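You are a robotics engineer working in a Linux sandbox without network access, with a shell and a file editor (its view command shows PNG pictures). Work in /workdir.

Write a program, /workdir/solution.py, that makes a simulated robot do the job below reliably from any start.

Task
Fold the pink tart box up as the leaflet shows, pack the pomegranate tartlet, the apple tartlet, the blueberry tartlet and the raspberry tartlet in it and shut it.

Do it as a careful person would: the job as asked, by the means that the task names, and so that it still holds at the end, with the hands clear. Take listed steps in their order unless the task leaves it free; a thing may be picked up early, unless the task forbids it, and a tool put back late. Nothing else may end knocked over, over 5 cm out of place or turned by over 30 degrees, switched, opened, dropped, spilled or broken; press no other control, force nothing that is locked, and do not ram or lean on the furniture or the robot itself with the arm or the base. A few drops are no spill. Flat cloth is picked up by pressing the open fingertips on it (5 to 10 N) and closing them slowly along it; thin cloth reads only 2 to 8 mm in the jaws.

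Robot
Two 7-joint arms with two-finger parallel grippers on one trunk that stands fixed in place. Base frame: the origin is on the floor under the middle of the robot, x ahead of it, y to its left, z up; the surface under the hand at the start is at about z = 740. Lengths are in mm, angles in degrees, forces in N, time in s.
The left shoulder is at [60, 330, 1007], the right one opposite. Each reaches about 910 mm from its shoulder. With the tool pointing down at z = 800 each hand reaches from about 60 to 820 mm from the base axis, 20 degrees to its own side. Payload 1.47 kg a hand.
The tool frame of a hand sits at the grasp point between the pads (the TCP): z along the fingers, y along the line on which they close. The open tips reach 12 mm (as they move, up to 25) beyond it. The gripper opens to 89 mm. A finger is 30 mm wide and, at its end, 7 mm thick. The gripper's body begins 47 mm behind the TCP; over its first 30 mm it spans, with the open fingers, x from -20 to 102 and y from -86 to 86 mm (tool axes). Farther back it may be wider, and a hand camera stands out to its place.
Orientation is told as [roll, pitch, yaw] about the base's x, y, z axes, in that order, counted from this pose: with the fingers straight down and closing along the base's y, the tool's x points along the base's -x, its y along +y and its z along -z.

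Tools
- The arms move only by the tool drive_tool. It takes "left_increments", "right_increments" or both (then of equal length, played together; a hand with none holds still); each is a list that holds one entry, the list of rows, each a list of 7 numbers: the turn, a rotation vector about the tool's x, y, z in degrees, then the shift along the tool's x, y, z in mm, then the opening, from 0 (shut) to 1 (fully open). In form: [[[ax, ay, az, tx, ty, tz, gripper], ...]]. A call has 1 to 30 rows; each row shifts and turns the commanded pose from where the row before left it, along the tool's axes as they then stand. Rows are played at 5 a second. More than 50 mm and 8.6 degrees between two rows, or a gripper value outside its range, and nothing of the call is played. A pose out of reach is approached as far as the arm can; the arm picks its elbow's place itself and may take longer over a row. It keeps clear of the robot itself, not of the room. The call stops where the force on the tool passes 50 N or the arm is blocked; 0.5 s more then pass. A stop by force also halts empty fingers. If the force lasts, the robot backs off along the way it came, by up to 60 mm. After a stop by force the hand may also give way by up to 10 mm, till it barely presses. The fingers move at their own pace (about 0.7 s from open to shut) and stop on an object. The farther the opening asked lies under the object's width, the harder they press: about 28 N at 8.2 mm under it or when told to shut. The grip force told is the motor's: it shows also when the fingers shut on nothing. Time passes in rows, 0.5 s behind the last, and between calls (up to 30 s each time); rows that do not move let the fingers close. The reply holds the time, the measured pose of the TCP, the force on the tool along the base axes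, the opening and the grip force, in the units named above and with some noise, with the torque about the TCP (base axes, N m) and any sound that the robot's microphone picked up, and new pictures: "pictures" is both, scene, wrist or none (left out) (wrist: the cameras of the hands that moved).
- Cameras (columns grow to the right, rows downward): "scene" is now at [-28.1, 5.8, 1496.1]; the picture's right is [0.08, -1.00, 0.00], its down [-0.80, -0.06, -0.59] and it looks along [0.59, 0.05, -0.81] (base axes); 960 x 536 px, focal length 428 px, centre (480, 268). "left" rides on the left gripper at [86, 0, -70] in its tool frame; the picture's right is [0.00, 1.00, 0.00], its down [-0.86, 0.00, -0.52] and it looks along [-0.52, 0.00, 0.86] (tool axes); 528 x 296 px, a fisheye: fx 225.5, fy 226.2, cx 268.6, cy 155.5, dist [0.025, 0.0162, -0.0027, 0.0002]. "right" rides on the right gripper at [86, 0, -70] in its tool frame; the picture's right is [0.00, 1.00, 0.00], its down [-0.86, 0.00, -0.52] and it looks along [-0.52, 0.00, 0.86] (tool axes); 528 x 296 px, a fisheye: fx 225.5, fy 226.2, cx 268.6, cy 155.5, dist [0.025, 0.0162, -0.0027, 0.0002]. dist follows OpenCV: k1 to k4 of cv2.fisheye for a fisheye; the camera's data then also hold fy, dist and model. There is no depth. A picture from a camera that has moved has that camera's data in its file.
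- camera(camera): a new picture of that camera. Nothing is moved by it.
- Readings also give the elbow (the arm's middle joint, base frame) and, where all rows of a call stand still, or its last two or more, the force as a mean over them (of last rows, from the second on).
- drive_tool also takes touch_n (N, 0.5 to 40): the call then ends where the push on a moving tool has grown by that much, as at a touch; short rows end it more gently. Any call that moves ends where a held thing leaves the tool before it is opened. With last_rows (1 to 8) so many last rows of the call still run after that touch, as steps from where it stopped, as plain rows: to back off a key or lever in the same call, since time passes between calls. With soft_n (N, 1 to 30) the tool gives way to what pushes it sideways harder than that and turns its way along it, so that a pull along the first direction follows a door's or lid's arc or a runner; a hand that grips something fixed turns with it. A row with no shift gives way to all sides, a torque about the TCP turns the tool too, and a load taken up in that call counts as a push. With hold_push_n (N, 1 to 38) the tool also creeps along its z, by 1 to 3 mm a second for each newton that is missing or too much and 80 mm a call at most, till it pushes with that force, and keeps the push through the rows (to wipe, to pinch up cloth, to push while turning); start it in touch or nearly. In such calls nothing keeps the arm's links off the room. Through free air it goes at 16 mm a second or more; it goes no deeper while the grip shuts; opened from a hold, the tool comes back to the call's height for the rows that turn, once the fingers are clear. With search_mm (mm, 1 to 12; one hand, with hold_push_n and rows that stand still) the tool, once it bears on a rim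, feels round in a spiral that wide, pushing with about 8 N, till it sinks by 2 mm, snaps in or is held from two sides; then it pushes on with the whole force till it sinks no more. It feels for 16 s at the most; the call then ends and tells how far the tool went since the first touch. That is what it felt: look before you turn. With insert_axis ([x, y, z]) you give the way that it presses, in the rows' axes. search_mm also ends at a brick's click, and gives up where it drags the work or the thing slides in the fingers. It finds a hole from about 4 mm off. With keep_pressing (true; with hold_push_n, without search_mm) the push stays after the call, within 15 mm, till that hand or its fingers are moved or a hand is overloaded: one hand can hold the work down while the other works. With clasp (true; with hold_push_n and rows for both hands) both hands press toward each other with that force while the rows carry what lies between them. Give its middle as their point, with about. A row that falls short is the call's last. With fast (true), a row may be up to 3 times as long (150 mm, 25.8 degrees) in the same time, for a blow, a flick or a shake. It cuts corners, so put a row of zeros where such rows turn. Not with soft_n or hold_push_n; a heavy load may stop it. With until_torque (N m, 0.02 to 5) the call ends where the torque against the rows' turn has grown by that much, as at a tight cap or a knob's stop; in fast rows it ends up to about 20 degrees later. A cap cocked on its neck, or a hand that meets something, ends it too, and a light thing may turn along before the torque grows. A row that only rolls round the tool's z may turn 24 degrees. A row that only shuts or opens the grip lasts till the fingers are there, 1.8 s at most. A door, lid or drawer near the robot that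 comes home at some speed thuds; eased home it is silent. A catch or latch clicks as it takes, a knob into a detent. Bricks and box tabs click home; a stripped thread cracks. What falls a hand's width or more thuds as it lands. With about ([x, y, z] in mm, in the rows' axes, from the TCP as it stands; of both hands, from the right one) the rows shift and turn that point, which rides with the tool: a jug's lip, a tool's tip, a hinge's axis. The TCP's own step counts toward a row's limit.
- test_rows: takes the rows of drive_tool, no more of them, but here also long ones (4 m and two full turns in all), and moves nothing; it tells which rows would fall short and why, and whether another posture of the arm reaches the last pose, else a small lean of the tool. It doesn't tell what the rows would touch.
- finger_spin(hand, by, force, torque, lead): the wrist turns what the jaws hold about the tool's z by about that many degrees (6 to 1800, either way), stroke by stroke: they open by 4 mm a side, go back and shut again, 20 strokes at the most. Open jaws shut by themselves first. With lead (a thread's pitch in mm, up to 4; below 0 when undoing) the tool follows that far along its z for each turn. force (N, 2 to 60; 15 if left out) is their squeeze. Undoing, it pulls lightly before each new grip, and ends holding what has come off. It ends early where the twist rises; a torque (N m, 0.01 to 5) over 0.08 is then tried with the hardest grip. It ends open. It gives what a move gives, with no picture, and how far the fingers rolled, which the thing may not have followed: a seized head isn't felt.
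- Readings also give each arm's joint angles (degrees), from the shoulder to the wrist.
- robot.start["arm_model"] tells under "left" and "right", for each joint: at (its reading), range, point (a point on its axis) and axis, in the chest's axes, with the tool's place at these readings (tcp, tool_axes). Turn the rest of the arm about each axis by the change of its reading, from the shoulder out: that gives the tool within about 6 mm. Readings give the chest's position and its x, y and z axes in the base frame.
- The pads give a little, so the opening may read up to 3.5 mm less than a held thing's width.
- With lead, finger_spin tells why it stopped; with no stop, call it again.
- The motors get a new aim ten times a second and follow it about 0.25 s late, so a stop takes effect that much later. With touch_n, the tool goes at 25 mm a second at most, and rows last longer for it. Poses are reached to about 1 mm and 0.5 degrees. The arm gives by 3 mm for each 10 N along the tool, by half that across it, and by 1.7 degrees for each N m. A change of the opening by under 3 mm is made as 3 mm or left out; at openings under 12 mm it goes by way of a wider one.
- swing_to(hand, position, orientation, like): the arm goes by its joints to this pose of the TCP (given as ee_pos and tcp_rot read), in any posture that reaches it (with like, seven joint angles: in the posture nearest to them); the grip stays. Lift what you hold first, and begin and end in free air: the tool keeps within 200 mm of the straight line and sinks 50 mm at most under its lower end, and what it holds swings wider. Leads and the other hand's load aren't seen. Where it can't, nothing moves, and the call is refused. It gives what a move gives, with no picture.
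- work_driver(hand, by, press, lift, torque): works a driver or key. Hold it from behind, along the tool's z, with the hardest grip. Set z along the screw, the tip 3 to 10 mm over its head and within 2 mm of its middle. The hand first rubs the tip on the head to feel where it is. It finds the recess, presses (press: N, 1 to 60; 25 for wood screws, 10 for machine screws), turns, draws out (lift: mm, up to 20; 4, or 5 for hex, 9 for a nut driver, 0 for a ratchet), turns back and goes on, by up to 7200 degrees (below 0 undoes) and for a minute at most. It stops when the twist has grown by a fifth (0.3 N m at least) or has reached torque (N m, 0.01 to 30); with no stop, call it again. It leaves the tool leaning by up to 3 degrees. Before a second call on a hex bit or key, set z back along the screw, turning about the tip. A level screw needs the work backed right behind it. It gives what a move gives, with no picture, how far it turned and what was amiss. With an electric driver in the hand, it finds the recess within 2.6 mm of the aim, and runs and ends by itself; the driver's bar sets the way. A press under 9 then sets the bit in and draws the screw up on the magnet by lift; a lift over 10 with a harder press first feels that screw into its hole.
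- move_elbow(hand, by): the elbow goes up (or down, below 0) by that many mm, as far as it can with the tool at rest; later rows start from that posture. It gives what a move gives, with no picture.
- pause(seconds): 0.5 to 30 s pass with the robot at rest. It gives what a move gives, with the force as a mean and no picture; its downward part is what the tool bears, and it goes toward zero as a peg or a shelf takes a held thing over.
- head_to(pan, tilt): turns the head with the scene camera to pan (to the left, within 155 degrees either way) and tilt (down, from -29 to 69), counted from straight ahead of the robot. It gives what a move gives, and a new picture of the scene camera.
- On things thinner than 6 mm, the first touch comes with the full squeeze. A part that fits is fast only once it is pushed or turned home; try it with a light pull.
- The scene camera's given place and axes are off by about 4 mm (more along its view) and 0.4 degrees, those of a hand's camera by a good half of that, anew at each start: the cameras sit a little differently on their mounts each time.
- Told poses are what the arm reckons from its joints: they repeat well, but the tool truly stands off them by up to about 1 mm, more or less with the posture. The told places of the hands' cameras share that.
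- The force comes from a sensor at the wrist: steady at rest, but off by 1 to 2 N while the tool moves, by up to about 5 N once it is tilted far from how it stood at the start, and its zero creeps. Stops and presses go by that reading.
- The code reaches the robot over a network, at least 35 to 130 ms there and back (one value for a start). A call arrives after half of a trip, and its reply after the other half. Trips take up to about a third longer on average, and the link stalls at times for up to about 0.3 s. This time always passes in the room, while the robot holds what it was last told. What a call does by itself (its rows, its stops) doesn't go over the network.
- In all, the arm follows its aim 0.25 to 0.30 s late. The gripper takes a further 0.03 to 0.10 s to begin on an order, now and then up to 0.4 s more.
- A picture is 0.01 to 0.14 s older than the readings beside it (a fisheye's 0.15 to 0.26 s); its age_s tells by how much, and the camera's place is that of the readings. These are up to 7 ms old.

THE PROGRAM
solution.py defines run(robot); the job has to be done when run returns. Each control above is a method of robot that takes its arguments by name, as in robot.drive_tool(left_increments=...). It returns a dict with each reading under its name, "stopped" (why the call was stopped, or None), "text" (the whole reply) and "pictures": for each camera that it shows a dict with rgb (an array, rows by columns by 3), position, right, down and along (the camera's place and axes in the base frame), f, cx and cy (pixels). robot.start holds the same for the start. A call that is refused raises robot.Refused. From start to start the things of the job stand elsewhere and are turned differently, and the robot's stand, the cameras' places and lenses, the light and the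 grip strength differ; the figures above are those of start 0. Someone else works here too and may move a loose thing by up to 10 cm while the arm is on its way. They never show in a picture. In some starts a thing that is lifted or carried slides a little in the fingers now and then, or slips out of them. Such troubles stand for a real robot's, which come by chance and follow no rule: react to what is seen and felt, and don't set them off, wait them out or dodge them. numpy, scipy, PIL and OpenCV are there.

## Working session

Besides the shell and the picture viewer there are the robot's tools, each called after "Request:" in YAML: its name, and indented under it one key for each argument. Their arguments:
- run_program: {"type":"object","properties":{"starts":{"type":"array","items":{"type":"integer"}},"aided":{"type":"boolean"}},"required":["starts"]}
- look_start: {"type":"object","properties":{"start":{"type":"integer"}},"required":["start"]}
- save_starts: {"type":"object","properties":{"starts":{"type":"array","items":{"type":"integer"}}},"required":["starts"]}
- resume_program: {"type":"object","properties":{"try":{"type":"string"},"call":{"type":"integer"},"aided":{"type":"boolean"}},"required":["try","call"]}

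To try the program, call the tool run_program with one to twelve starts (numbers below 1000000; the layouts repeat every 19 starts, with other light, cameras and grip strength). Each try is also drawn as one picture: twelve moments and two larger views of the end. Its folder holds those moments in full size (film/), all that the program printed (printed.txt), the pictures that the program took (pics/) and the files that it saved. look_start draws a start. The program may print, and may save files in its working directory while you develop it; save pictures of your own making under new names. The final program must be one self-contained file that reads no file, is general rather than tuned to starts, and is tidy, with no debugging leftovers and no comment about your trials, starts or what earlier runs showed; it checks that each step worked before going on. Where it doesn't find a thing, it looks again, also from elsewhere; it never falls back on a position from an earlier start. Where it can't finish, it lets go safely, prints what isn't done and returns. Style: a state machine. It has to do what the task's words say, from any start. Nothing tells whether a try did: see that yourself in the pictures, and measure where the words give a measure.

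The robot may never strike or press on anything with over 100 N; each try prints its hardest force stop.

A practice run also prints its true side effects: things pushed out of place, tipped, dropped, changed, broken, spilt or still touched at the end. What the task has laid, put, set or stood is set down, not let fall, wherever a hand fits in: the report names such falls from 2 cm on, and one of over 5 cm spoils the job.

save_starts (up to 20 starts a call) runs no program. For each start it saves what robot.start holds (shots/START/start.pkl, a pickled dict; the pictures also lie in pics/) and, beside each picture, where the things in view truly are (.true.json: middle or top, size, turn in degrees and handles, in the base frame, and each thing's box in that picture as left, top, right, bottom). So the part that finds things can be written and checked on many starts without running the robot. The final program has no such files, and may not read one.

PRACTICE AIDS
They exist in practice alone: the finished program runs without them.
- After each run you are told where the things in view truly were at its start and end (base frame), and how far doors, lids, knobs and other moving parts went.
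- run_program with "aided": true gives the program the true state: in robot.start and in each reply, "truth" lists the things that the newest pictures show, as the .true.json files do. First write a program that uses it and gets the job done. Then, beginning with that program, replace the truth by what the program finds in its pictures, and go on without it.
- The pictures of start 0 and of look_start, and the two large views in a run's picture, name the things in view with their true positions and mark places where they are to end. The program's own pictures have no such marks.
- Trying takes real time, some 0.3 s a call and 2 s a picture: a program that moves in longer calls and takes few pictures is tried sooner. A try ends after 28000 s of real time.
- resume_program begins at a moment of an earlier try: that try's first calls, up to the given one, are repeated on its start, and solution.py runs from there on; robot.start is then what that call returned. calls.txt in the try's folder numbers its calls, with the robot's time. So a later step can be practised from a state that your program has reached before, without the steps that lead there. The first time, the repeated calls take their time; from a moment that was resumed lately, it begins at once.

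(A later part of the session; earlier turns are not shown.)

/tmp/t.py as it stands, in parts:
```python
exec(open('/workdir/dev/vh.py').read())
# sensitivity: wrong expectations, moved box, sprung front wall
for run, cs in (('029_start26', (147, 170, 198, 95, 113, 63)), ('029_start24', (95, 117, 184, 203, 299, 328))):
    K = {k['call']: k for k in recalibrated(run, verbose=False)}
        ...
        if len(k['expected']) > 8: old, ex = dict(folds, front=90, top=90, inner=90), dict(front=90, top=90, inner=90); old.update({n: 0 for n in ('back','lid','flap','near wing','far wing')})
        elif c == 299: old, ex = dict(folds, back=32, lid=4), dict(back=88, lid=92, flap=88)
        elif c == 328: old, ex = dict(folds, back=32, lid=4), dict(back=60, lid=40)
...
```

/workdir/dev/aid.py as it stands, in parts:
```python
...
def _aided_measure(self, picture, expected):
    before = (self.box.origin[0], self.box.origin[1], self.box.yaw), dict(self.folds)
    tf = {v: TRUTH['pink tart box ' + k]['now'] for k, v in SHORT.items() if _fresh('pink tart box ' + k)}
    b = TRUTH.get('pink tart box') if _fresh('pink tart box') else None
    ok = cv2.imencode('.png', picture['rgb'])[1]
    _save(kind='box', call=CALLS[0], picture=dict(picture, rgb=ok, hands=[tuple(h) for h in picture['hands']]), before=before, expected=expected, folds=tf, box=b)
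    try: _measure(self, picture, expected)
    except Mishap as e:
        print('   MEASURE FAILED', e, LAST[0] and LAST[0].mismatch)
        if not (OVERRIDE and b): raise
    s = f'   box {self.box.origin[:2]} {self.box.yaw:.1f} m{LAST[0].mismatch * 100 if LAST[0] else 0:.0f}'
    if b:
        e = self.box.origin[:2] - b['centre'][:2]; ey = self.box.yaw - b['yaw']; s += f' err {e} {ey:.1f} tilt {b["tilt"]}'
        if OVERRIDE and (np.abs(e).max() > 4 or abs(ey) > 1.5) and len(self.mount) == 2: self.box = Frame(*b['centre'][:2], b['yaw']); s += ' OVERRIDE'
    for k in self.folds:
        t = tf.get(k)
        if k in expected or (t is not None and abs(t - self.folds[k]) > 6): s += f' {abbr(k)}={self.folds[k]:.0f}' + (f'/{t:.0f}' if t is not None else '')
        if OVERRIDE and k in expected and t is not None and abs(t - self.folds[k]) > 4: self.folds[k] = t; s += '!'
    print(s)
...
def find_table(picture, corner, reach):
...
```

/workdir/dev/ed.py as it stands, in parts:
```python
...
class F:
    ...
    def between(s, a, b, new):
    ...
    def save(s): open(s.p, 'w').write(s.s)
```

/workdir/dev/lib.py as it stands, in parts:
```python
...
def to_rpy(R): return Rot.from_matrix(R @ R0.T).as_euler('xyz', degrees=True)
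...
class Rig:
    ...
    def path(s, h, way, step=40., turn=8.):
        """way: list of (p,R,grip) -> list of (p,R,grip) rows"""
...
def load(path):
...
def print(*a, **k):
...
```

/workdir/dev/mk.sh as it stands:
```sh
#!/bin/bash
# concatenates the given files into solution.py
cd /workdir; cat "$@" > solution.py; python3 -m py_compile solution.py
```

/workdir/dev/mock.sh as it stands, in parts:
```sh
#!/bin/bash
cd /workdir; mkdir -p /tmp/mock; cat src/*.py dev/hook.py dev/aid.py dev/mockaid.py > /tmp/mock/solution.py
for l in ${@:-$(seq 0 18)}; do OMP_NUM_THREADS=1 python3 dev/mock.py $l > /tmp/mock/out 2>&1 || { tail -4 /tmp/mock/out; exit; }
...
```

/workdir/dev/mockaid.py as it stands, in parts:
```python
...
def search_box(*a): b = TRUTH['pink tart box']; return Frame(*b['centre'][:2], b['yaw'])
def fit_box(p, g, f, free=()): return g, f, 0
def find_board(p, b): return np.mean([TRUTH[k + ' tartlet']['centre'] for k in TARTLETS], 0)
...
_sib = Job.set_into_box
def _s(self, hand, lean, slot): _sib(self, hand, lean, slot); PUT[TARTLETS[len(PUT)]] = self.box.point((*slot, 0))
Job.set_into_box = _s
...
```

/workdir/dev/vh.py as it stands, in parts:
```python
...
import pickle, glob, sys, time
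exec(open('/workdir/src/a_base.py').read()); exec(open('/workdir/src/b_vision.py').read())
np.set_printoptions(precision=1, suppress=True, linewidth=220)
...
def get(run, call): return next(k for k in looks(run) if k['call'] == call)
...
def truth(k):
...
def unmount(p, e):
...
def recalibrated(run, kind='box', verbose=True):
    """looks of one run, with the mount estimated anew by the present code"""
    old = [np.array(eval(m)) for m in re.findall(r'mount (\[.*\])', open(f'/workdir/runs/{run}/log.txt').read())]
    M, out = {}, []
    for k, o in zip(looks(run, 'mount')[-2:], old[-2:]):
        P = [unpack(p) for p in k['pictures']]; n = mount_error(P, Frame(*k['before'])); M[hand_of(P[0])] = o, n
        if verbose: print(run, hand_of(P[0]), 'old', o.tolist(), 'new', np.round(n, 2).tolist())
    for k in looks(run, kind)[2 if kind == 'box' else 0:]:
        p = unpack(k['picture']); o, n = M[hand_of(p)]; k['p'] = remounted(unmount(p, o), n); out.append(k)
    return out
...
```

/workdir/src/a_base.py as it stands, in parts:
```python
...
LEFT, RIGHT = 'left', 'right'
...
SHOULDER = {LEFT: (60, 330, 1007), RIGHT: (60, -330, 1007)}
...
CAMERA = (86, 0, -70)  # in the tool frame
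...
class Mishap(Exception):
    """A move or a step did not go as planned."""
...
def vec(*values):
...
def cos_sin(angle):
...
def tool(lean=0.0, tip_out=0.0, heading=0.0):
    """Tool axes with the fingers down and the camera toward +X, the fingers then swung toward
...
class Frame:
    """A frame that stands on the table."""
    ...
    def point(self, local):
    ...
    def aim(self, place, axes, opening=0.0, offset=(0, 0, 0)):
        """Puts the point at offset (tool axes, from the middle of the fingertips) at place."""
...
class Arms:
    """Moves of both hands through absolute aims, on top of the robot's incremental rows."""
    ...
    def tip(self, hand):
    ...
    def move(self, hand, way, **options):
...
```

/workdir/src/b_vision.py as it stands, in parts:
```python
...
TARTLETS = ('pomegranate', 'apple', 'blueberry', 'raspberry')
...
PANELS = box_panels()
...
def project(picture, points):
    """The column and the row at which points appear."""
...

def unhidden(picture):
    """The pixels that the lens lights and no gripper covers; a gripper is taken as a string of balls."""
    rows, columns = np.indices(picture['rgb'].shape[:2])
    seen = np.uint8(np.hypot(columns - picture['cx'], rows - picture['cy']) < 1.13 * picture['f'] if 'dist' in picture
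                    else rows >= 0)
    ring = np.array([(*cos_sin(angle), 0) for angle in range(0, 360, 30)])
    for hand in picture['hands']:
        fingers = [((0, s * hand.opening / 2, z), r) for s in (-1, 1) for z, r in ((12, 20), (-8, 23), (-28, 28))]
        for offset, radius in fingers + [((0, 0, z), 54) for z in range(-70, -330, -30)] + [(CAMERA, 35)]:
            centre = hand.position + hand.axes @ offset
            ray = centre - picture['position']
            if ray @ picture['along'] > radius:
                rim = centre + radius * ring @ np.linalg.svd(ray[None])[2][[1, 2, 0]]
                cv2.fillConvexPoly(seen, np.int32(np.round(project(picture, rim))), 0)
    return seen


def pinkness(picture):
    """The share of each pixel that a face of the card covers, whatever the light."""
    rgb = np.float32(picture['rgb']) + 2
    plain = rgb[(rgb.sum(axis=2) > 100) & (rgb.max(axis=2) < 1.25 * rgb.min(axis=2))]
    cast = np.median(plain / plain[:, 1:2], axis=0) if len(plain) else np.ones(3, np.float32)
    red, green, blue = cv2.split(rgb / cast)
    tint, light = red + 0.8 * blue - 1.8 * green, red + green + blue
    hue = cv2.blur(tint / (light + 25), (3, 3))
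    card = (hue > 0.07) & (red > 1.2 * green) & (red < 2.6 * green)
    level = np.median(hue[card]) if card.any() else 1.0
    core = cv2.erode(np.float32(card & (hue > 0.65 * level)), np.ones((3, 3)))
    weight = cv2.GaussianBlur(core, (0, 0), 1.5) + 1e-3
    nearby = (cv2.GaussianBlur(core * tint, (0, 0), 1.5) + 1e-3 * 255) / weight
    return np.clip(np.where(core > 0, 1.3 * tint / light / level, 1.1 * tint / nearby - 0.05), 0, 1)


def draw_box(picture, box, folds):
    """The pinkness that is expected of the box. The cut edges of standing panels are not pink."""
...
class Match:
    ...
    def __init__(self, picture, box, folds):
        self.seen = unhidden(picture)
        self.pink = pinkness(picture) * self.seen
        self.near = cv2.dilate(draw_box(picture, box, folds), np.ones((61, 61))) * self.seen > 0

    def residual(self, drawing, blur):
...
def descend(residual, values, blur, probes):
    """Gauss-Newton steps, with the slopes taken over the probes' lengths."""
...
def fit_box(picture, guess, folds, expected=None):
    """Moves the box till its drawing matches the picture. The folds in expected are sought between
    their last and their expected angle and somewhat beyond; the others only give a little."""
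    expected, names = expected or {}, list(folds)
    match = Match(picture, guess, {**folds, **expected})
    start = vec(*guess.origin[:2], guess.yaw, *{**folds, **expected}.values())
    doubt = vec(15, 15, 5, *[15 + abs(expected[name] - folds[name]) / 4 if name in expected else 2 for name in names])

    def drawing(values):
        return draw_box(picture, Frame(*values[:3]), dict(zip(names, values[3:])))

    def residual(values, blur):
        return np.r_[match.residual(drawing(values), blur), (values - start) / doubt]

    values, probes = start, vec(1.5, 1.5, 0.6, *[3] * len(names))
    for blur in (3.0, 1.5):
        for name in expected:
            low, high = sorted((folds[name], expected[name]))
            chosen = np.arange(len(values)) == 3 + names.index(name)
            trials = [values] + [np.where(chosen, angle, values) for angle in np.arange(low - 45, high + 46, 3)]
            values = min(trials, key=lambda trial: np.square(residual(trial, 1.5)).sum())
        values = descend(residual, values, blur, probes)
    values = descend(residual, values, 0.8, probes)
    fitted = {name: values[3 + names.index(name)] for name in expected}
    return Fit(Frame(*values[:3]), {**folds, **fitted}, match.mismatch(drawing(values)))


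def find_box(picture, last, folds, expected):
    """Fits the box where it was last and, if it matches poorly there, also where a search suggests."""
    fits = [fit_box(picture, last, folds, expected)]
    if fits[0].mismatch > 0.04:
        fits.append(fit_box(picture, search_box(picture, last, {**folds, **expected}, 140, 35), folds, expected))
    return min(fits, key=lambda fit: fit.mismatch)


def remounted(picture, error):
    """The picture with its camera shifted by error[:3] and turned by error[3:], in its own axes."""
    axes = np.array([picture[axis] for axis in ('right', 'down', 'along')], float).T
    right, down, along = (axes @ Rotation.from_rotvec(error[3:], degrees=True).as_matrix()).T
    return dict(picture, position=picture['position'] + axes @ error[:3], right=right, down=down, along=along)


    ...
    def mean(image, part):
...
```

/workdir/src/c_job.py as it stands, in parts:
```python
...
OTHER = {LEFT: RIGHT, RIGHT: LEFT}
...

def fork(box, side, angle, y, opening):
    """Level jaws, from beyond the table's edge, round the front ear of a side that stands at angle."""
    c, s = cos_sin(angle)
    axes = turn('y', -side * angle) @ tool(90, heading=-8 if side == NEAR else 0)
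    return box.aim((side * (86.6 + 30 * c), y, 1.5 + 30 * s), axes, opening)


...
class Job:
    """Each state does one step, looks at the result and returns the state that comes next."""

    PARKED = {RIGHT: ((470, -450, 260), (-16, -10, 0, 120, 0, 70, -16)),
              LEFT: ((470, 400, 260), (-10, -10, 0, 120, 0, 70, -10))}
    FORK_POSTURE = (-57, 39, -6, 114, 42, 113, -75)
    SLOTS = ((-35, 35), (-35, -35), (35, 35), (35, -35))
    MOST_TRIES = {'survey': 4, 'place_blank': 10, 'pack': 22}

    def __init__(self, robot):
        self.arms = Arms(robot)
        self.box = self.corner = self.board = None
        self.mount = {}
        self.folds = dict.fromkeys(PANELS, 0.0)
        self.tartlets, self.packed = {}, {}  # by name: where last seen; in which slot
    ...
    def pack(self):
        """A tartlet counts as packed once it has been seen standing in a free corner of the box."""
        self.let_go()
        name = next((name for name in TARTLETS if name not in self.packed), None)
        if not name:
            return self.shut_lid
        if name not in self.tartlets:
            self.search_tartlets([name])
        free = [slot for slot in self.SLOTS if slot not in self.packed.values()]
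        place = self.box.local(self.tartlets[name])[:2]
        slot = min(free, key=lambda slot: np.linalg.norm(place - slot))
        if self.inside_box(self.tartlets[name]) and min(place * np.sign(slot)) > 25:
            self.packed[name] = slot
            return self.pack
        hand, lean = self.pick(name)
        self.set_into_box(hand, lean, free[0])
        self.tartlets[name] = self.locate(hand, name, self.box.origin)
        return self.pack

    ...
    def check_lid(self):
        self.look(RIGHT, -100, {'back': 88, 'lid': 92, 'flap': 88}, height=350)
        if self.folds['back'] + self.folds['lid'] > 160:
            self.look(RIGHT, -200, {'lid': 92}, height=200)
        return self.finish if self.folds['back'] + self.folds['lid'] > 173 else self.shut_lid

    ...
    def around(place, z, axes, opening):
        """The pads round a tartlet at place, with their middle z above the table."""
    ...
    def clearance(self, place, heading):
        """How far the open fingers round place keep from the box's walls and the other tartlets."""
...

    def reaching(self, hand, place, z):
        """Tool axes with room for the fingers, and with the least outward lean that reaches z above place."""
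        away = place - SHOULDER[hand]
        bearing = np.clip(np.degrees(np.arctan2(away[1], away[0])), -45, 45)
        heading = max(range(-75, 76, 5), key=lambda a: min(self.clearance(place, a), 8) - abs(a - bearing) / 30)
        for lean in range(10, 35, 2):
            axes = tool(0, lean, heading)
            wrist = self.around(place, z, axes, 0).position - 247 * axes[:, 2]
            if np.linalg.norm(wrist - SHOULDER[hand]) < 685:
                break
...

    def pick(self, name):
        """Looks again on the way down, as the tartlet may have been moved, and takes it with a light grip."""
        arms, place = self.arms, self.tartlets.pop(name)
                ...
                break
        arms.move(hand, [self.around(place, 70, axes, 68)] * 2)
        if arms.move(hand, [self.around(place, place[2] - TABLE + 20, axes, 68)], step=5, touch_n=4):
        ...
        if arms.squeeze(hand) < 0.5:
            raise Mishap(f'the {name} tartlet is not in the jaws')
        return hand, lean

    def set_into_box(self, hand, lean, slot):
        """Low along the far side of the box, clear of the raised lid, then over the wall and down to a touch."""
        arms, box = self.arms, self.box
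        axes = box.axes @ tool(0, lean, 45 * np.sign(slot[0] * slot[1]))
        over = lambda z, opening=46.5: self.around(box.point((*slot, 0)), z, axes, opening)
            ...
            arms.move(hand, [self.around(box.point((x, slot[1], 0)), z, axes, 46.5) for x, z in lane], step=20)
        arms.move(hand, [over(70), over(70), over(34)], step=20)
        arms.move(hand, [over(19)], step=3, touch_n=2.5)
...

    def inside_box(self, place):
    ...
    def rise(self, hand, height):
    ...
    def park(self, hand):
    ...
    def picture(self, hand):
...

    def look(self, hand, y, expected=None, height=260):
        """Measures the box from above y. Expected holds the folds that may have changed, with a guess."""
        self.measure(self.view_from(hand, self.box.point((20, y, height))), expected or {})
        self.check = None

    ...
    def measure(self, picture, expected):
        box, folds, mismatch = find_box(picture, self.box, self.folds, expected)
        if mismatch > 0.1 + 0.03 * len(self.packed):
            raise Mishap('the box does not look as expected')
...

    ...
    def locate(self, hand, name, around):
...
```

```bash
cd /workdir; sed -i 's/(147, 170, 198,/(148, 171, 199,/' /tmp/t.py; export OMP_NUM_THREADS=1; python3 /tmp/t.py > /tmp/o1 2>&1 &
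cd /workdir; cat > /tmp/m.py <<'E'
import sys, os, runpy; sys.path.insert(0, '/workdir/dev'); import numpy as np, mock, lib
np.set_printoptions(precision=0, suppress=True, linewidth=200)
R = mock.Robot; s0 = R.solve
def solve(s, h, seed=None):
    s0(s, h, seed)
    if s.tag == 'pack' and h == 'left' and s.n % 1 == 0: LOG.append((s.n, s.P[h][0].copy(), lib.to_rpy(s.P[h][1]), s.q[h].copy(), s.ext[(s.tag, h)][0]))
R.solve = solve; LOG = []; os.chdir('/tmp/mock/0'); r = R(int(sys.argv[1])); runpy.run_path('/tmp/mock/solution.py')['run'](r)
i = next(i for i, l in enumerate(LOG) if l[4] > .02)
for l in LOG[max(0, i - 14):i + 4]: print(*l)
E
python3 /tmp/m.py 0; wait; cat /tmp/o1; grep -n 'def ik' -A22 dev/lib.py
```

```text
186 [690.4  59.7 909.8] [ -0.  10. 155.] [20.2 38.5  4.3 74.9 -2.8 56.7 -0.4] 3.1386960752132802e-15
186 [690.4  59.7 844.8] [ -0.  10. 155.] [20.2 42.4  4.1 79.3 -3.2 48.4 -0.2] 3.1386960752132802e-15
188 [690.4  59.7 810.5] [ -0.  10. 155.] [20.3 45.2  3.9 80.4 -3.4 44.5 -0. ] 3.1386960752132802e-15
188 [690.4  59.7 801.2] [ -0.  10. 155.] [20.3 46.1  3.9 80.6 -3.5 43.5  0. ] 3.1386960752132802e-15
188 [690.4  59.7 791.8] [ -0.  10. 155.] [20.3 46.9  3.8 80.7 -3.6 42.5  0.1] 3.1386960752132802e-15
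188 [690.4  59.7 782.5] [ -0.  10. 155.] [20.3 47.9  3.8 80.7 -3.6 41.5  0.1] 3.1386960752132802e-15
188 [690.4  59.7 777.8] [ -0.  10. 155.] [20.3 48.3  3.8 80.8 -3.7 41.   0.1] 3.1386960752132802e-15
191 [690.4  59.7 797.3] [ -0.  10. 155.] [20.3 46.4  3.9 80.6 -3.5 43.1  0. ] 3.1386960752132802e-15
191 [690.4  59.7 816.8] [ -0.  10. 155.] [20.2 44.7  3.9 80.3 -3.4 45.2 -0. ] 3.1386960752132802e-15
192 [679.   23.4 816.8] [ -0.   10.  163.8] [24.5 45.8  3.3 78.2 -5.7 46.4 13.9] 3.1386960752132802e-15
192 [667.5 -13.  816.8] [ -0.   10.  172.5] [28.7 47.8  2.6 74.4 -7.7 48.8 27.4] 3.1386960752132802e-15
192 [656.1 -49.4 816.8] [  -0.    10.  -178.8] [32.7 50.9  2.2 68.7 -9.3 52.6 40.3] 3.1386960752132802e-15
192 [644.6 -85.7 816.8] [  -0.   10. -170.] [ 36.5  55.3   1.8  60.5 -10.4  57.8  52.4] 3.1386960752132802e-15
192 [ 633.1 -122.1  816.8] [  -0.    10.  -161.3] [ 40.1  62.2   1.5  47.6 -10.9  65.4  63.6] 3.1386960752132802e-15
192 [ 621.7 -158.5  816.8] [  -0.    10.  -152.5] [44.4 80.8 -3.6 13.3 -5.8 82.7 71.9] 0.027905393784835378
192 [ 610.2 -194.9  816.8] [  -0.    10.  -143.8] [47.5 80.8 -6.8 13.3 -2.7 84.6 82.7] 0.10800469681906337
192 [ 598.8 -231.2  816.8] [  -0.   10. -135.] [50.  80.8 -8.3 13.3 -0.8 86.3 92.8] 0.19282681166037202
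192 [ 568.8 -231.2  835.8] [  -0.   10. -135.] [51.9 79.1 -9.  13.3 -0.4 88.5 94.9] 0.19282681166037202
148 [ 0.3 -0.9 -0.3] 0.019 front=53/51 top=90/56 inner=80/24  |  148 [  2.6 -11.4   0.1] 0.033 front=67/51 top=85/56 inner=80/24  |  
171 [ 0.4 -1.3  0.6] 0.016 front=53/52 top=67/57 inner=67/30  |  171 [ 0.7 -0.9  0.7] 0.016 front=52/52 top=71/57 inner=77/30  |  
199 [0.3 0.1 0.1] 0.009 front=52/52 top=72/57 inner=69/49  |  199 [ 0.3 -0.2  0.2] 0.009 front=52/52 top=67/57 inner=67/49  |  
95 [ 2.2 -1.5 -0.4] 0.012 NFE=88/86  |  95 [ 2.1 -1.8 -0.2] 0.016 NFE=56/86  |  
113 [ 2.1 -0.7 -0.2] 0.005 NBE=89/88  |  113 [ 2.4 -1.2 -0.1] 0.007 NBE=50/88  |  
63 [ 0.8 -2.2 -0.3] 0.009 NS=42/43  |  63 [ 0.9 -2.1 -0.5] 0.010 NS=42/43  |  
95 [ 0.3 -1.5  0.5] 0.021 NFE=91/89  |  95 [ 0.4 -2.   0.6] 0.020 NFE=41/89  |  
117 [-0.2  0.3  0.2] 0.005 FBE=89/88  |  117 [0.2 0.1 0.4] 0.005 FBE=88/88  |  
184 [-1.   0.5 -0.6] 0.011 flap=63/63  |  184 [-0.8  0.5 -0.4] 0.009 flap=27/63  |  
203 [-0.6  0.8  0.2] 0.012 FW=91/91  |  203 [-0.7  0.5  0. ] 0.012 FW=91/91  |  
299 [-1.  85.7  0.7] 0.079 back=-43/37 lid=134/5 flap=88/63  |  299 [ 0.5 56.6  0.3] 0.254 back=-5/37 lid=95/5 flap=88/63  |  
328 [-0.2  0.5  0. ] 0.024 back=31/90 lid=18/92  |  328 [-0.1  0.5 -0.5] 0.023 back=27/90 lid=30/92  |  
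120:    def ik(s, p, R, q, pull=None, n=80):
121-        q = np.array(q, float); pull = q.copy() if pull is None else np.array(pull, float)
122-        for it in range(n):
123-            p1, R1, P, A = s.fk(q)
124-            e = np.r_[(p - p1) / 300, Rot.from_matrix(R @ R1.T).as_rotvec()]
125-            J = np.vstack([np.cross(A, p1 - P).T / 300, A.T])
126-            Ji = J.T @ np.linalg.inv(J @ J.T + 1e-4 * np.eye(6))
127-            z = np.radians(pull - q) * V(1, .3, 1, .1, .5, .1, 0) * (.3 if it < n - 15 else 0)
128-            d = Ji @ e + z - Ji @ (J @ z); d *= min(1, .3 / (np.abs(d).max() + 1e-9))
129-            q = q + np.degrees(d); q[6] = (q[6] + 180) % 360 - 180; q[:6] = np.clip(q[:6], s.lim[:6, 0], s.lim[:6, 1])
130-        return q, np.linalg.norm(e)
131-
132-def tipz(o): return 12 + np.sqrt(55**2 - (o / 2 - 9)**2) - 42.04
133-def frame(z, x):
134-    z = np.array(z, float) / np.linalg.norm(z); x = np.array(x, float) - z * (z @ x); x /= np.linalg.norm(x)
135-    return np.column_stack([x, np.cross(z, x), z])
136-def swing(g, h, p, R, like=None):
137-    k = Kin(g.r.start if 'arm_model' in g.r.start else START, h)
138-    az = np.degrees(np.arctan2(p[1] - k.pt[0][1], p[0] - k.pt[0][0])) * k.ax[0][2]
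139-    q, e = k.ik(p, R, like or [az - 15, 20, 15, 110, 0, 60, 0])
140-    rep = g.note(g.r.swing_to(hand=h, position=[float(v) for v in p], orientation=[float(v) for v in to_rpy(R)], like=[float(v) for v in q]))
141-    g.sync(h); g.cmd[h] = (np.array(p, float), R)
142-    print('swing', h, 't=%.1f' % rep['clock'], q, round(e, 4), '->', rep[h + '_joint angles'], g.pose(h)[0], rep['stopped'])
```

```bash
cd /workdir; python3 - <<'E'
import sys; sys.path.insert(0, '/workdir/dev'); from ed import F
f = F('src/b_vision.py')
f.between("def unhidden(", "def pinkness(", '''def hand_balls(hand):
    """A gripper and its wrist as a string of balls: centre and radius."""
    fingers = [((0, s * hand.opening / 2, z), r) for s in (-1, 1) for z, r in ((12, 20), (-8, 23), (-28, 28))]
    body = [((0, 0, z), 54) for z in range(-70, -330, -30)] + [(CAMERA, 35)]
    return [(hand.position + hand.axes @ offset, radius) for offset, radius in fingers + body]


def unhidden(picture, things=()):
    """The pixels that the lens lights and that neither a gripper nor a tartlet at one of things covers."""
    rows, columns = np.indices(picture['rgb'].shape[:2])
    lit = 1.13 * picture['f'] if 'dist' in picture else np.inf
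    seen = np.uint8(np.hypot(columns - picture['cx'], rows - picture['cy']) < lit)
    ring = np.array([(*cos_sin(angle), 0) for angle in range(0, 360, 30)])
    balls = [ball for hand in picture['hands'] for ball in hand_balls(hand)]
    for centre, radius in balls + [(place + 18 * Z, 31) for place in things]:
        ray = centre - picture['position']
        if ray @ picture['along'] > radius:
            rim = centre + radius * ring @ np.linalg.svd(ray[None])[2][[1, 2, 0]]
            cv2.fillConvexPoly(seen, np.int32(np.round(project(picture, rim))), 0)
    return seen


''')
f.sub("        self.seen = unhidden(picture)\n", "        self.seen = unhidden(picture, picture.get('tartlets', ()))\n")
f.between("    for blur in (3.0, 1.5):", "    fitted = {", '''    for blur in (3.0, 1.5, 0.8):
        for name in expected:
            low, high = sorted((folds[name], expected[name]))
            chosen = np.arange(len(values)) == 3 + names.index(name)
            angles = np.arange(max(low - 45, -60 if 'ear' in name else -15), high + 35, 3)
            trials = [values] + [np.where(chosen, angle, values) for angle in angles]
            values = min(trials, key=lambda trial: np.square(residual(trial, 1.5)).sum())
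        values = descend(residual, values, blur, probes)
''')
f.between("def find_box(", "def remounted(", '''def find_box(picture, last, folds, expected):
    """Fits the box where it was last. While it matches poorly, tries where a search suggests, and both
    again from the folds as they were."""
    fits = []
    for before, after in ((folds, expected), ({**folds, **expected}, {name: folds[name] for name in expected})):
        for search in (False, True):
            guess = search_box(picture, last, {**before, **after}, 140, 35) if search else last
            fits.append(fit_box(picture, guess, before, after))
            if fits[-1].mismatch < 0.035:
                return fits[-1]
    return min(fits, key=lambda fit: fit.mismatch)


''')
f.save()
f = F('src/c_job.py')
f.sub("SLOTS = ((-35, 35), (-35, -35), (35, 35), (35, -35))", "SLOTS = ((-35, 35), (-35, -35), (35, -35), (35, 35))\n    ENTRY = ((160, 67), (130, 86), (70, 86))  # X and height of a carried tartlet on its way in, at Y = 35")
f.sub("""        hand, lean = self.pick(name)
        self.set_into_box(hand, lean, free[0])
""", """        place = self.tartlets.pop(name)
        lean, hand, slot = self.plan_carry(place, free)
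        self.pick(name, place, hand, lean)
        self.set_into_box(hand, lean, slot)
""")
f.between("    def reaching(self", "        arms.move(hand, [self.around(place, 70, axes, 68)] * 2)", '''    def grasp_axes(self, hand, place, lean):
        """Leaning outward from the shoulder, as far as that leaves room for the fingers."""
        headings = range(-75, 76, 5)
        return tool(0, lean, max(headings, key=lambda a: min(self.clearance(place, a), 8) - abs(a - bearing(hand, place)) / 30))

    def slot_axes(self, slot, lean):
        """The jaws open along a diagonal, between the neighbours."""
        return self.box.axes @ tool(0, lean, 45 * np.sign(slot[0] * slot[1]))

    def plan_carry(self, place, slots):
        """The least lean, and the hand and slot for it, with which the whole way is within reach."""
        entry = self.box.point((self.ENTRY[0][0], 35, 0))
        for lean in range(10, 31, 2):
            for slot in slots:
                for hand in (RIGHT, LEFT):
                    way = [(place, self.grasp_axes(hand, place, lean)), (entry, tool(0, lean, bearing(hand, entry))),
                           (self.box.point((*slot, 0)), self.slot_axes(slot, lean))]
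                    wrists = [self.around(spot, 60, axes, 0).position - 247 * axes[:, 2] for spot, axes in way]
                    if np.linalg.norm(np.subtract(wrists, SHOULDER[hand]), axis=1).max() < 690:
                        return lean, hand, slot
        raise Mishap('a tartlet is out of reach')

    def pick(self, name, place, hand, lean):
        """Looks again on the way down, as the tartlet may have been moved, and takes it with a light grip."""
        arms = self.arms
        self.park(OTHER[hand])
        self.rise(hand, 220)
        for z in (225, 95):
            axes = self.grasp_axes(hand, place, lean)
            arms.move(hand, [self.around(place, z, axes, 78)] * 3)
            before, place = place, self.locate(hand, name, place)
            if np.linalg.norm((place - before)[:2]) > 15:
                self.tartlets[name] = place
                return False
''')
f.sub("""            raise Mishap(f'the {name} tartlet is not in the jaws')
        return hand, lean
""", """            raise Mishap(f'the {name} tartlet is not in the jaws')
        return True
""")
f.sub("""        self.pick(name, place, hand, lean)
        self.set_into_box(hand, lean, slot)
        self.tartlets[name] = self.locate(hand, name, self.box.origin)
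""", """        if self.pick(name, place, hand, lean):
            self.set_into_box(hand, lean, slot)
            self.tartlets[name] = self.locate(hand, name, self.box.origin)
""")
f.sub('''        """Looks again on the way down, as the tartlet may have been moved, and takes it with a light grip."""''', '''        """Takes a tartlet with a light grip, unless the looks on the way down show that it has been moved."""''')
f.between("        axes = box.axes @ tool(0, lean, 45 *", "        arms.move(hand, [over(70)", '''        over = lambda z, opening=46.5: self.around(box.point((*slot, 0)), z, self.slot_axes(slot, lean), opening)
        if not self.inside_box(arms.tip(hand)):
            way = [(box.point((x, 35, 0)), z) for x, z in self.ENTRY]
            axes = tool(0, lean, bearing(hand, way[0][0]))
            arms.move(hand, [self.around(spot, z, axes, 46.5) for spot, z in way] + [over(80)], step=20)
''')
f.sub("[over(70), over(70), over(34)]", "[over(67), over(67), over(34)]")
f.sub("def fork(box", '''def bearing(hand, place):
    """The heading from a hand's shoulder to a place."""
    away = place - SHOULDER[hand]
    return np.clip(np.degrees(np.arctan2(away[1], away[0])), -45, 45)


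def fork(box''')
f.sub("""        box, folds, mismatch = find_box(picture, self.box, self.folds, expected)
        if mismatch > 0.1 + 0.03 * len(self.packed):""", """        picture = dict(picture, tartlets=list(self.tartlets.values()))
        box, folds, mismatch = find_box(picture, self.box, self.folds, expected)
        if mismatch > 0.12:""")
f.sub("def look(self, hand, y, expected=None, height=260):", "def look(self, hand, y, expected=None, height=260, x=20):").sub("self.box.point((20, y, height))", "self.box.point((x, y, height))")
f.sub("self.look(RIGHT, -200, {'lid': 92}, height=200)", "self.look(RIGHT, -40, {'lid': 92}, height=190, x=200)")
f.save()
f = F('dev/aid.py')
f.sub("before=before, expected=expected,", "before=before, expected=expected, things=list(self.tartlets.values()),").save()
f = F('dev/vh.py')
f.sub("k['p'] = remounted(unmount(p, o), n);", "k['p'] = dict(remounted(unmount(p, o), n), tartlets=k.get('things', ()));").save()
f = F('dev/mockaid.py')
f.sub("def _s(self, hand, lean, slot): _sib(self, hand, lean, slot);", "def _s(self, hand, lean, slot): _sib(self, hand, lean, slot); builtins.print(hand[0].upper() + str(lean), end=' ');").save()
E
sed -i "s/        elif c == 299: old/        elif c == 299: k['p']['tartlets'] = [box.point((x, y, 0)) for x in (-35, 35) for y in (-35, 35)]; old/" /tmp/t.py
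cat >> /tmp/t.py <<'E'
# synthetic: lid sprung back / nearly shut
k = K[311]; box, folds = truth(K[328]); p = K[299]['p']; p = dict(p, position=p['position'] + (0, 0, 40), hands=[])
for b, l in ((50, 40), (60, 55), (85, 70), (87, 85), (40, 15)):
    img = draw_box(p, box, dict(folds, back=b, lid=l, flap=64)); pinkness = lambda p: img
    for old, ex in ((dict(folds, back=32, lid=4, flap=62), dict(back=88, lid=92, flap=88)), (dict(folds, back=32, lid=4, flap=62), dict(back=60, lid=40))):
        f = find_box(p, Frame(box.origin[0] + 4, box.origin[1] - 8, 1), old, ex); print((b, l), np.r_[f.box.origin[:2] - box.origin[:2], f.box.yaw - box.yaw], f'{f.mismatch:.3f}', *[f"{f.folds[n]:.0f}" for n in ex], end=' | ')
    print()
E
export OMP_NUM_THREADS=1; python3 /tmp/t.py > /tmp/o1 2>&1 & dev/mock.sh; wait; cat /tmp/o1
```

```text
L10 L10 R10 R10 0 ok 556 242 {} 
L10 L10 R10 R10 1 ok 554 241 {} 
L10 R10 R10 R10 2 ok 559 244 {} 
R10 R10 R10 R10 3 ok 557 243 {} 
R10 L10 L10 L10 4 ok 563 244 {} 
R10 R10 R10 R10 5 ok 556 243 {, fold_wingsL: [0.0, 393.81, 174.43, 75.5]} 
R10 R10 R10 R10 6 ok 556 243 {} 
R10 R10 R10 R10 7 ok 555 243 {} 
L10 L10 R10 R10 8 ok 564 244 {} 
L10 R10 R10 R10 9 ok 559 244 {} 
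L10 L10 L16 R14 10 ok 552 241 {} 
L10 L10 L10 R10 11 ok 553 241 {} 
R10 R10 R10 R10 12 ok 556 243 {} 
L10 R10 R10 R10 13 ok 558 244 {} 
R10 R10 R10 R10 14 ok 556 243 {} 
L10 L10 R10 R10 15 ok 551 241 {} 
L10 R10 R10 R10 16 ok 557 244 {} 
R10 R10 R10 R10 17 ok 556 243 {} 
L10 R10 R10 R10 18 ok 570 246 {} 
148 [ 0.3 -0.9 -0.3] 0.019 front=53/51 top=90/56 inner=80/24  |  148 [  2.7 -11.9   0.1] 0.033 front=68/51 top=81/56 inner=81/24  |  
171 [ 0.4 -1.3  0.6] 0.016 front=53/52 top=67/57 inner=67/30  |  171 [ 0.8 -2.3  0.6] 0.017 front=55/52 top=70/57 inner=69/30  |  
199 [0.3 0.1 0.1] 0.009 front=52/52 top=72/57 inner=69/49  |  199 [ 0.3 -0.2  0.2] 0.009 front=52/52 top=67/57 inner=67/49  |  
95 [ 2.2 -1.5 -0.4] 0.012 NFE=88/86  |  95 [ 2.1 -1.6 -0.3] 0.011 NFE=89/86  |  
113 [ 2.1 -0.7 -0.2] 0.005 NBE=89/88  |  113 [ 2.4 -1.3 -0.1] 0.005 NBE=88/88  |  
63 [ 0.8 -2.2 -0.3] 0.009 NS=42/43  |  63 [ 0.9 -2.1 -0.5] 0.010 NS=42/43  |  
95 [ 0.3 -1.5  0.5] 0.021 NFE=91/89  |  95 [ 0.5 -1.9  0.5] 0.016 NFE=91/89  |  
117 [-0.2  0.3  0.2] 0.005 FBE=89/88  |  117 [0.3 0.1 0.4] 0.005 FBE=89/88  |  
184 [-1.   0.8 -0.5] 0.009 flap=63/63  |  184 [-0.8  0.4 -0.4] 0.009 flap=24/63  |  
203 [-0.6  0.8  0.2] 0.012 FW=91/91  |  203 [-0.7  0.5  0. ] 0.012 FW=91/91  |  
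299 [-0.2  0.6 -0.1] 0.019 back=29/37 lid=14/5 flap=88/63  |  299 [-0.8  5.4 -0. ] 0.022 back=32/37 lid=8/5 flap=88/63  |  
328 [ 0.3  0.6 -0. ] 0.024 back=26/90 lid=21/92  |  328 [-2.3  0.6 -0.4] 0.031 back=29/90 lid=12/92  |  
(50, 40) [ 0.1  0.  -0. ] 0.000 49 41 88 | (50, 40) [ 0.1 -0.2 -0. ] 0.001 51 39 | 
(60, 55) [ 0.  0. -0.] 0.001 60 55 83 | (60, 55) [0. 0. 0.] 0.001 60 55 | 
(85, 70) [ 0. -0. -0.] 0.001 85 70 65 | (85, 70) [ 0.  0. -0.] 0.002 85 70 | 
(87, 85) [-0.  -0.2  0. ] 0.001 87 85 64 | (87, 85) [-0.  -0.2 -0. ] 0.007 86 86 | 
(40, 15) [-0. -0. -0.] 0.001 36 23 88 | (40, 15) [ 0. -0. -0.] 0.000 40 15 | 
```

```bash
cd /workdir; cat > dev/vt1.py <<'E'
exec(open('/workdir/dev/vh.py').read()); import json
flat = dict.fromkeys(PANELS, 0.0)
for l in map(int, sys.argv[1:]):
    st = pickle.load(open(f'/workdir/shots/{l}/start.pkl', 'rb')); T = {t['name']: t for c in ('left', 'right', 'scene') for t in json.load(open(f'/workdir/shots/{l}/pics/000_{c}.true.json'))['things']}
    A = Arms(type('R', (), dict(start=st))); p = st['pictures']['scene']; p = dict(p, position=vec(*p['position']), hands=list(A.aim.values()))
    t = time.time(); f = fit_box(p, search_box(p, Frame(450, 0), flat, 350, 50), flat); b = T['pink tart box']; bd = find_board(p, f.box)
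    print(l, np.r_[f.box.origin[:2] - b['centre'][:2], f.box.yaw - b['yaw']], f'{f.mismatch:.3f}', bd if bd is None else (bd - np.mean([T[k + ' tartlet']['centre'] for k in TARTLETS], 0))[:2], find_table(p, f.box.origin[:2] - (160, 270), 200), f'{time.time() - t:.1f}s')
E
ls shots | tr '\n' ' '; export OMP_NUM_THREADS=1; python3 dev/vt1.py $(seq 0 9) > /tmp/o1 2>&1 & python3 dev/vt1.py $(seq 10 18) > /tmp/o2 2>&1; wait; echo; cat /tmp/o1 /tmp/o2; dev/mk.sh src/*.py dev/hook.py dev/aid.py
```

```text
0 1 10 11 12 13 14 15 16 17 18 2 3 4 5 6 7 8 9 
0 [ 1.3 -0.5 -0.1] 0.009 [ -5.2 -36. ] [ 294.3 -350.5] 0.8s
1 [ 0.3 -7.  -0. ] 0.013 [-3.2 15. ] [ 292.3 -308. ] 1.2s
2 [ 0.6 -1.8  0.4] 0.007 [ -8.9 -27.3] [ 293.6 -302.8] 1.1s
3 [ 1.2  0.7 -0.4] 0.015 [-0.8 -8.1] [ 294.2 -352.3] 1.2s
4 [7.3 6.2 0.5] 0.009 [3.3 8.2] [ 299.3 -244.8] 1.1s
5 [-5.   0.4 -0.6] 0.009 [-12.2  -0.6] [ 191.  -198.6] 1.3s
6 [7.7 2.8 0.5] 0.013 [9.  4.8] [ 252.7 -298.2] 1.0s
7 [ 1.6  6.6 -0.2] 0.014 [1.1 7.9] [ 196.6 -394.4] 0.9s
8 [ 2.2 -3.9  0.5] 0.008 [-1.8 21.1] [ 297.2 -354.9] 1.0s
9 [7.4 0.1 0.1] 0.014 [7.4 2.1] [ 251.4 -301.9] 1.0s
10 [ 6.2 -0.9  0.2] 0.007 [  8.5 -68.9] [ 347.2 -252.9] 1.3s
11 [0.7 3.5 0.3] 0.010 [-7.6  2.5] [ 307.7 -247.5] 1.1s
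12 [ 4.6  5.1 -0. ] 0.006 [-1.4  3.1] [ 199.6 -394.9] 1.0s
13 [-2.2 -2.8  0.3] 0.007 [ -4.5 -73.8] [ 289.8 -304.8] 1.2s
14 [-3.2 -2.9  0.2] 0.007 [-5.7 -2.1] [ 289.8 -354.9] 1.4s
15 [ 4.   0.1 -0.3] 0.014 [4.2 2.1] [ 201.  -198.9] 1.3s
16 [6.8 0.3 0.7] 0.008 [2.8 0.3] [ 250.8 -251.7] 1.1s
17 [-7.8 -3.5  0.3] 0.010 [-9.8 -2.5] [ 197.2 -355.5] 1.2s
18 [ 2.5 -2.5 -0.4] 0.013 [-0.2 -9.5] [ 197.5 -408.5] 1.1s
```

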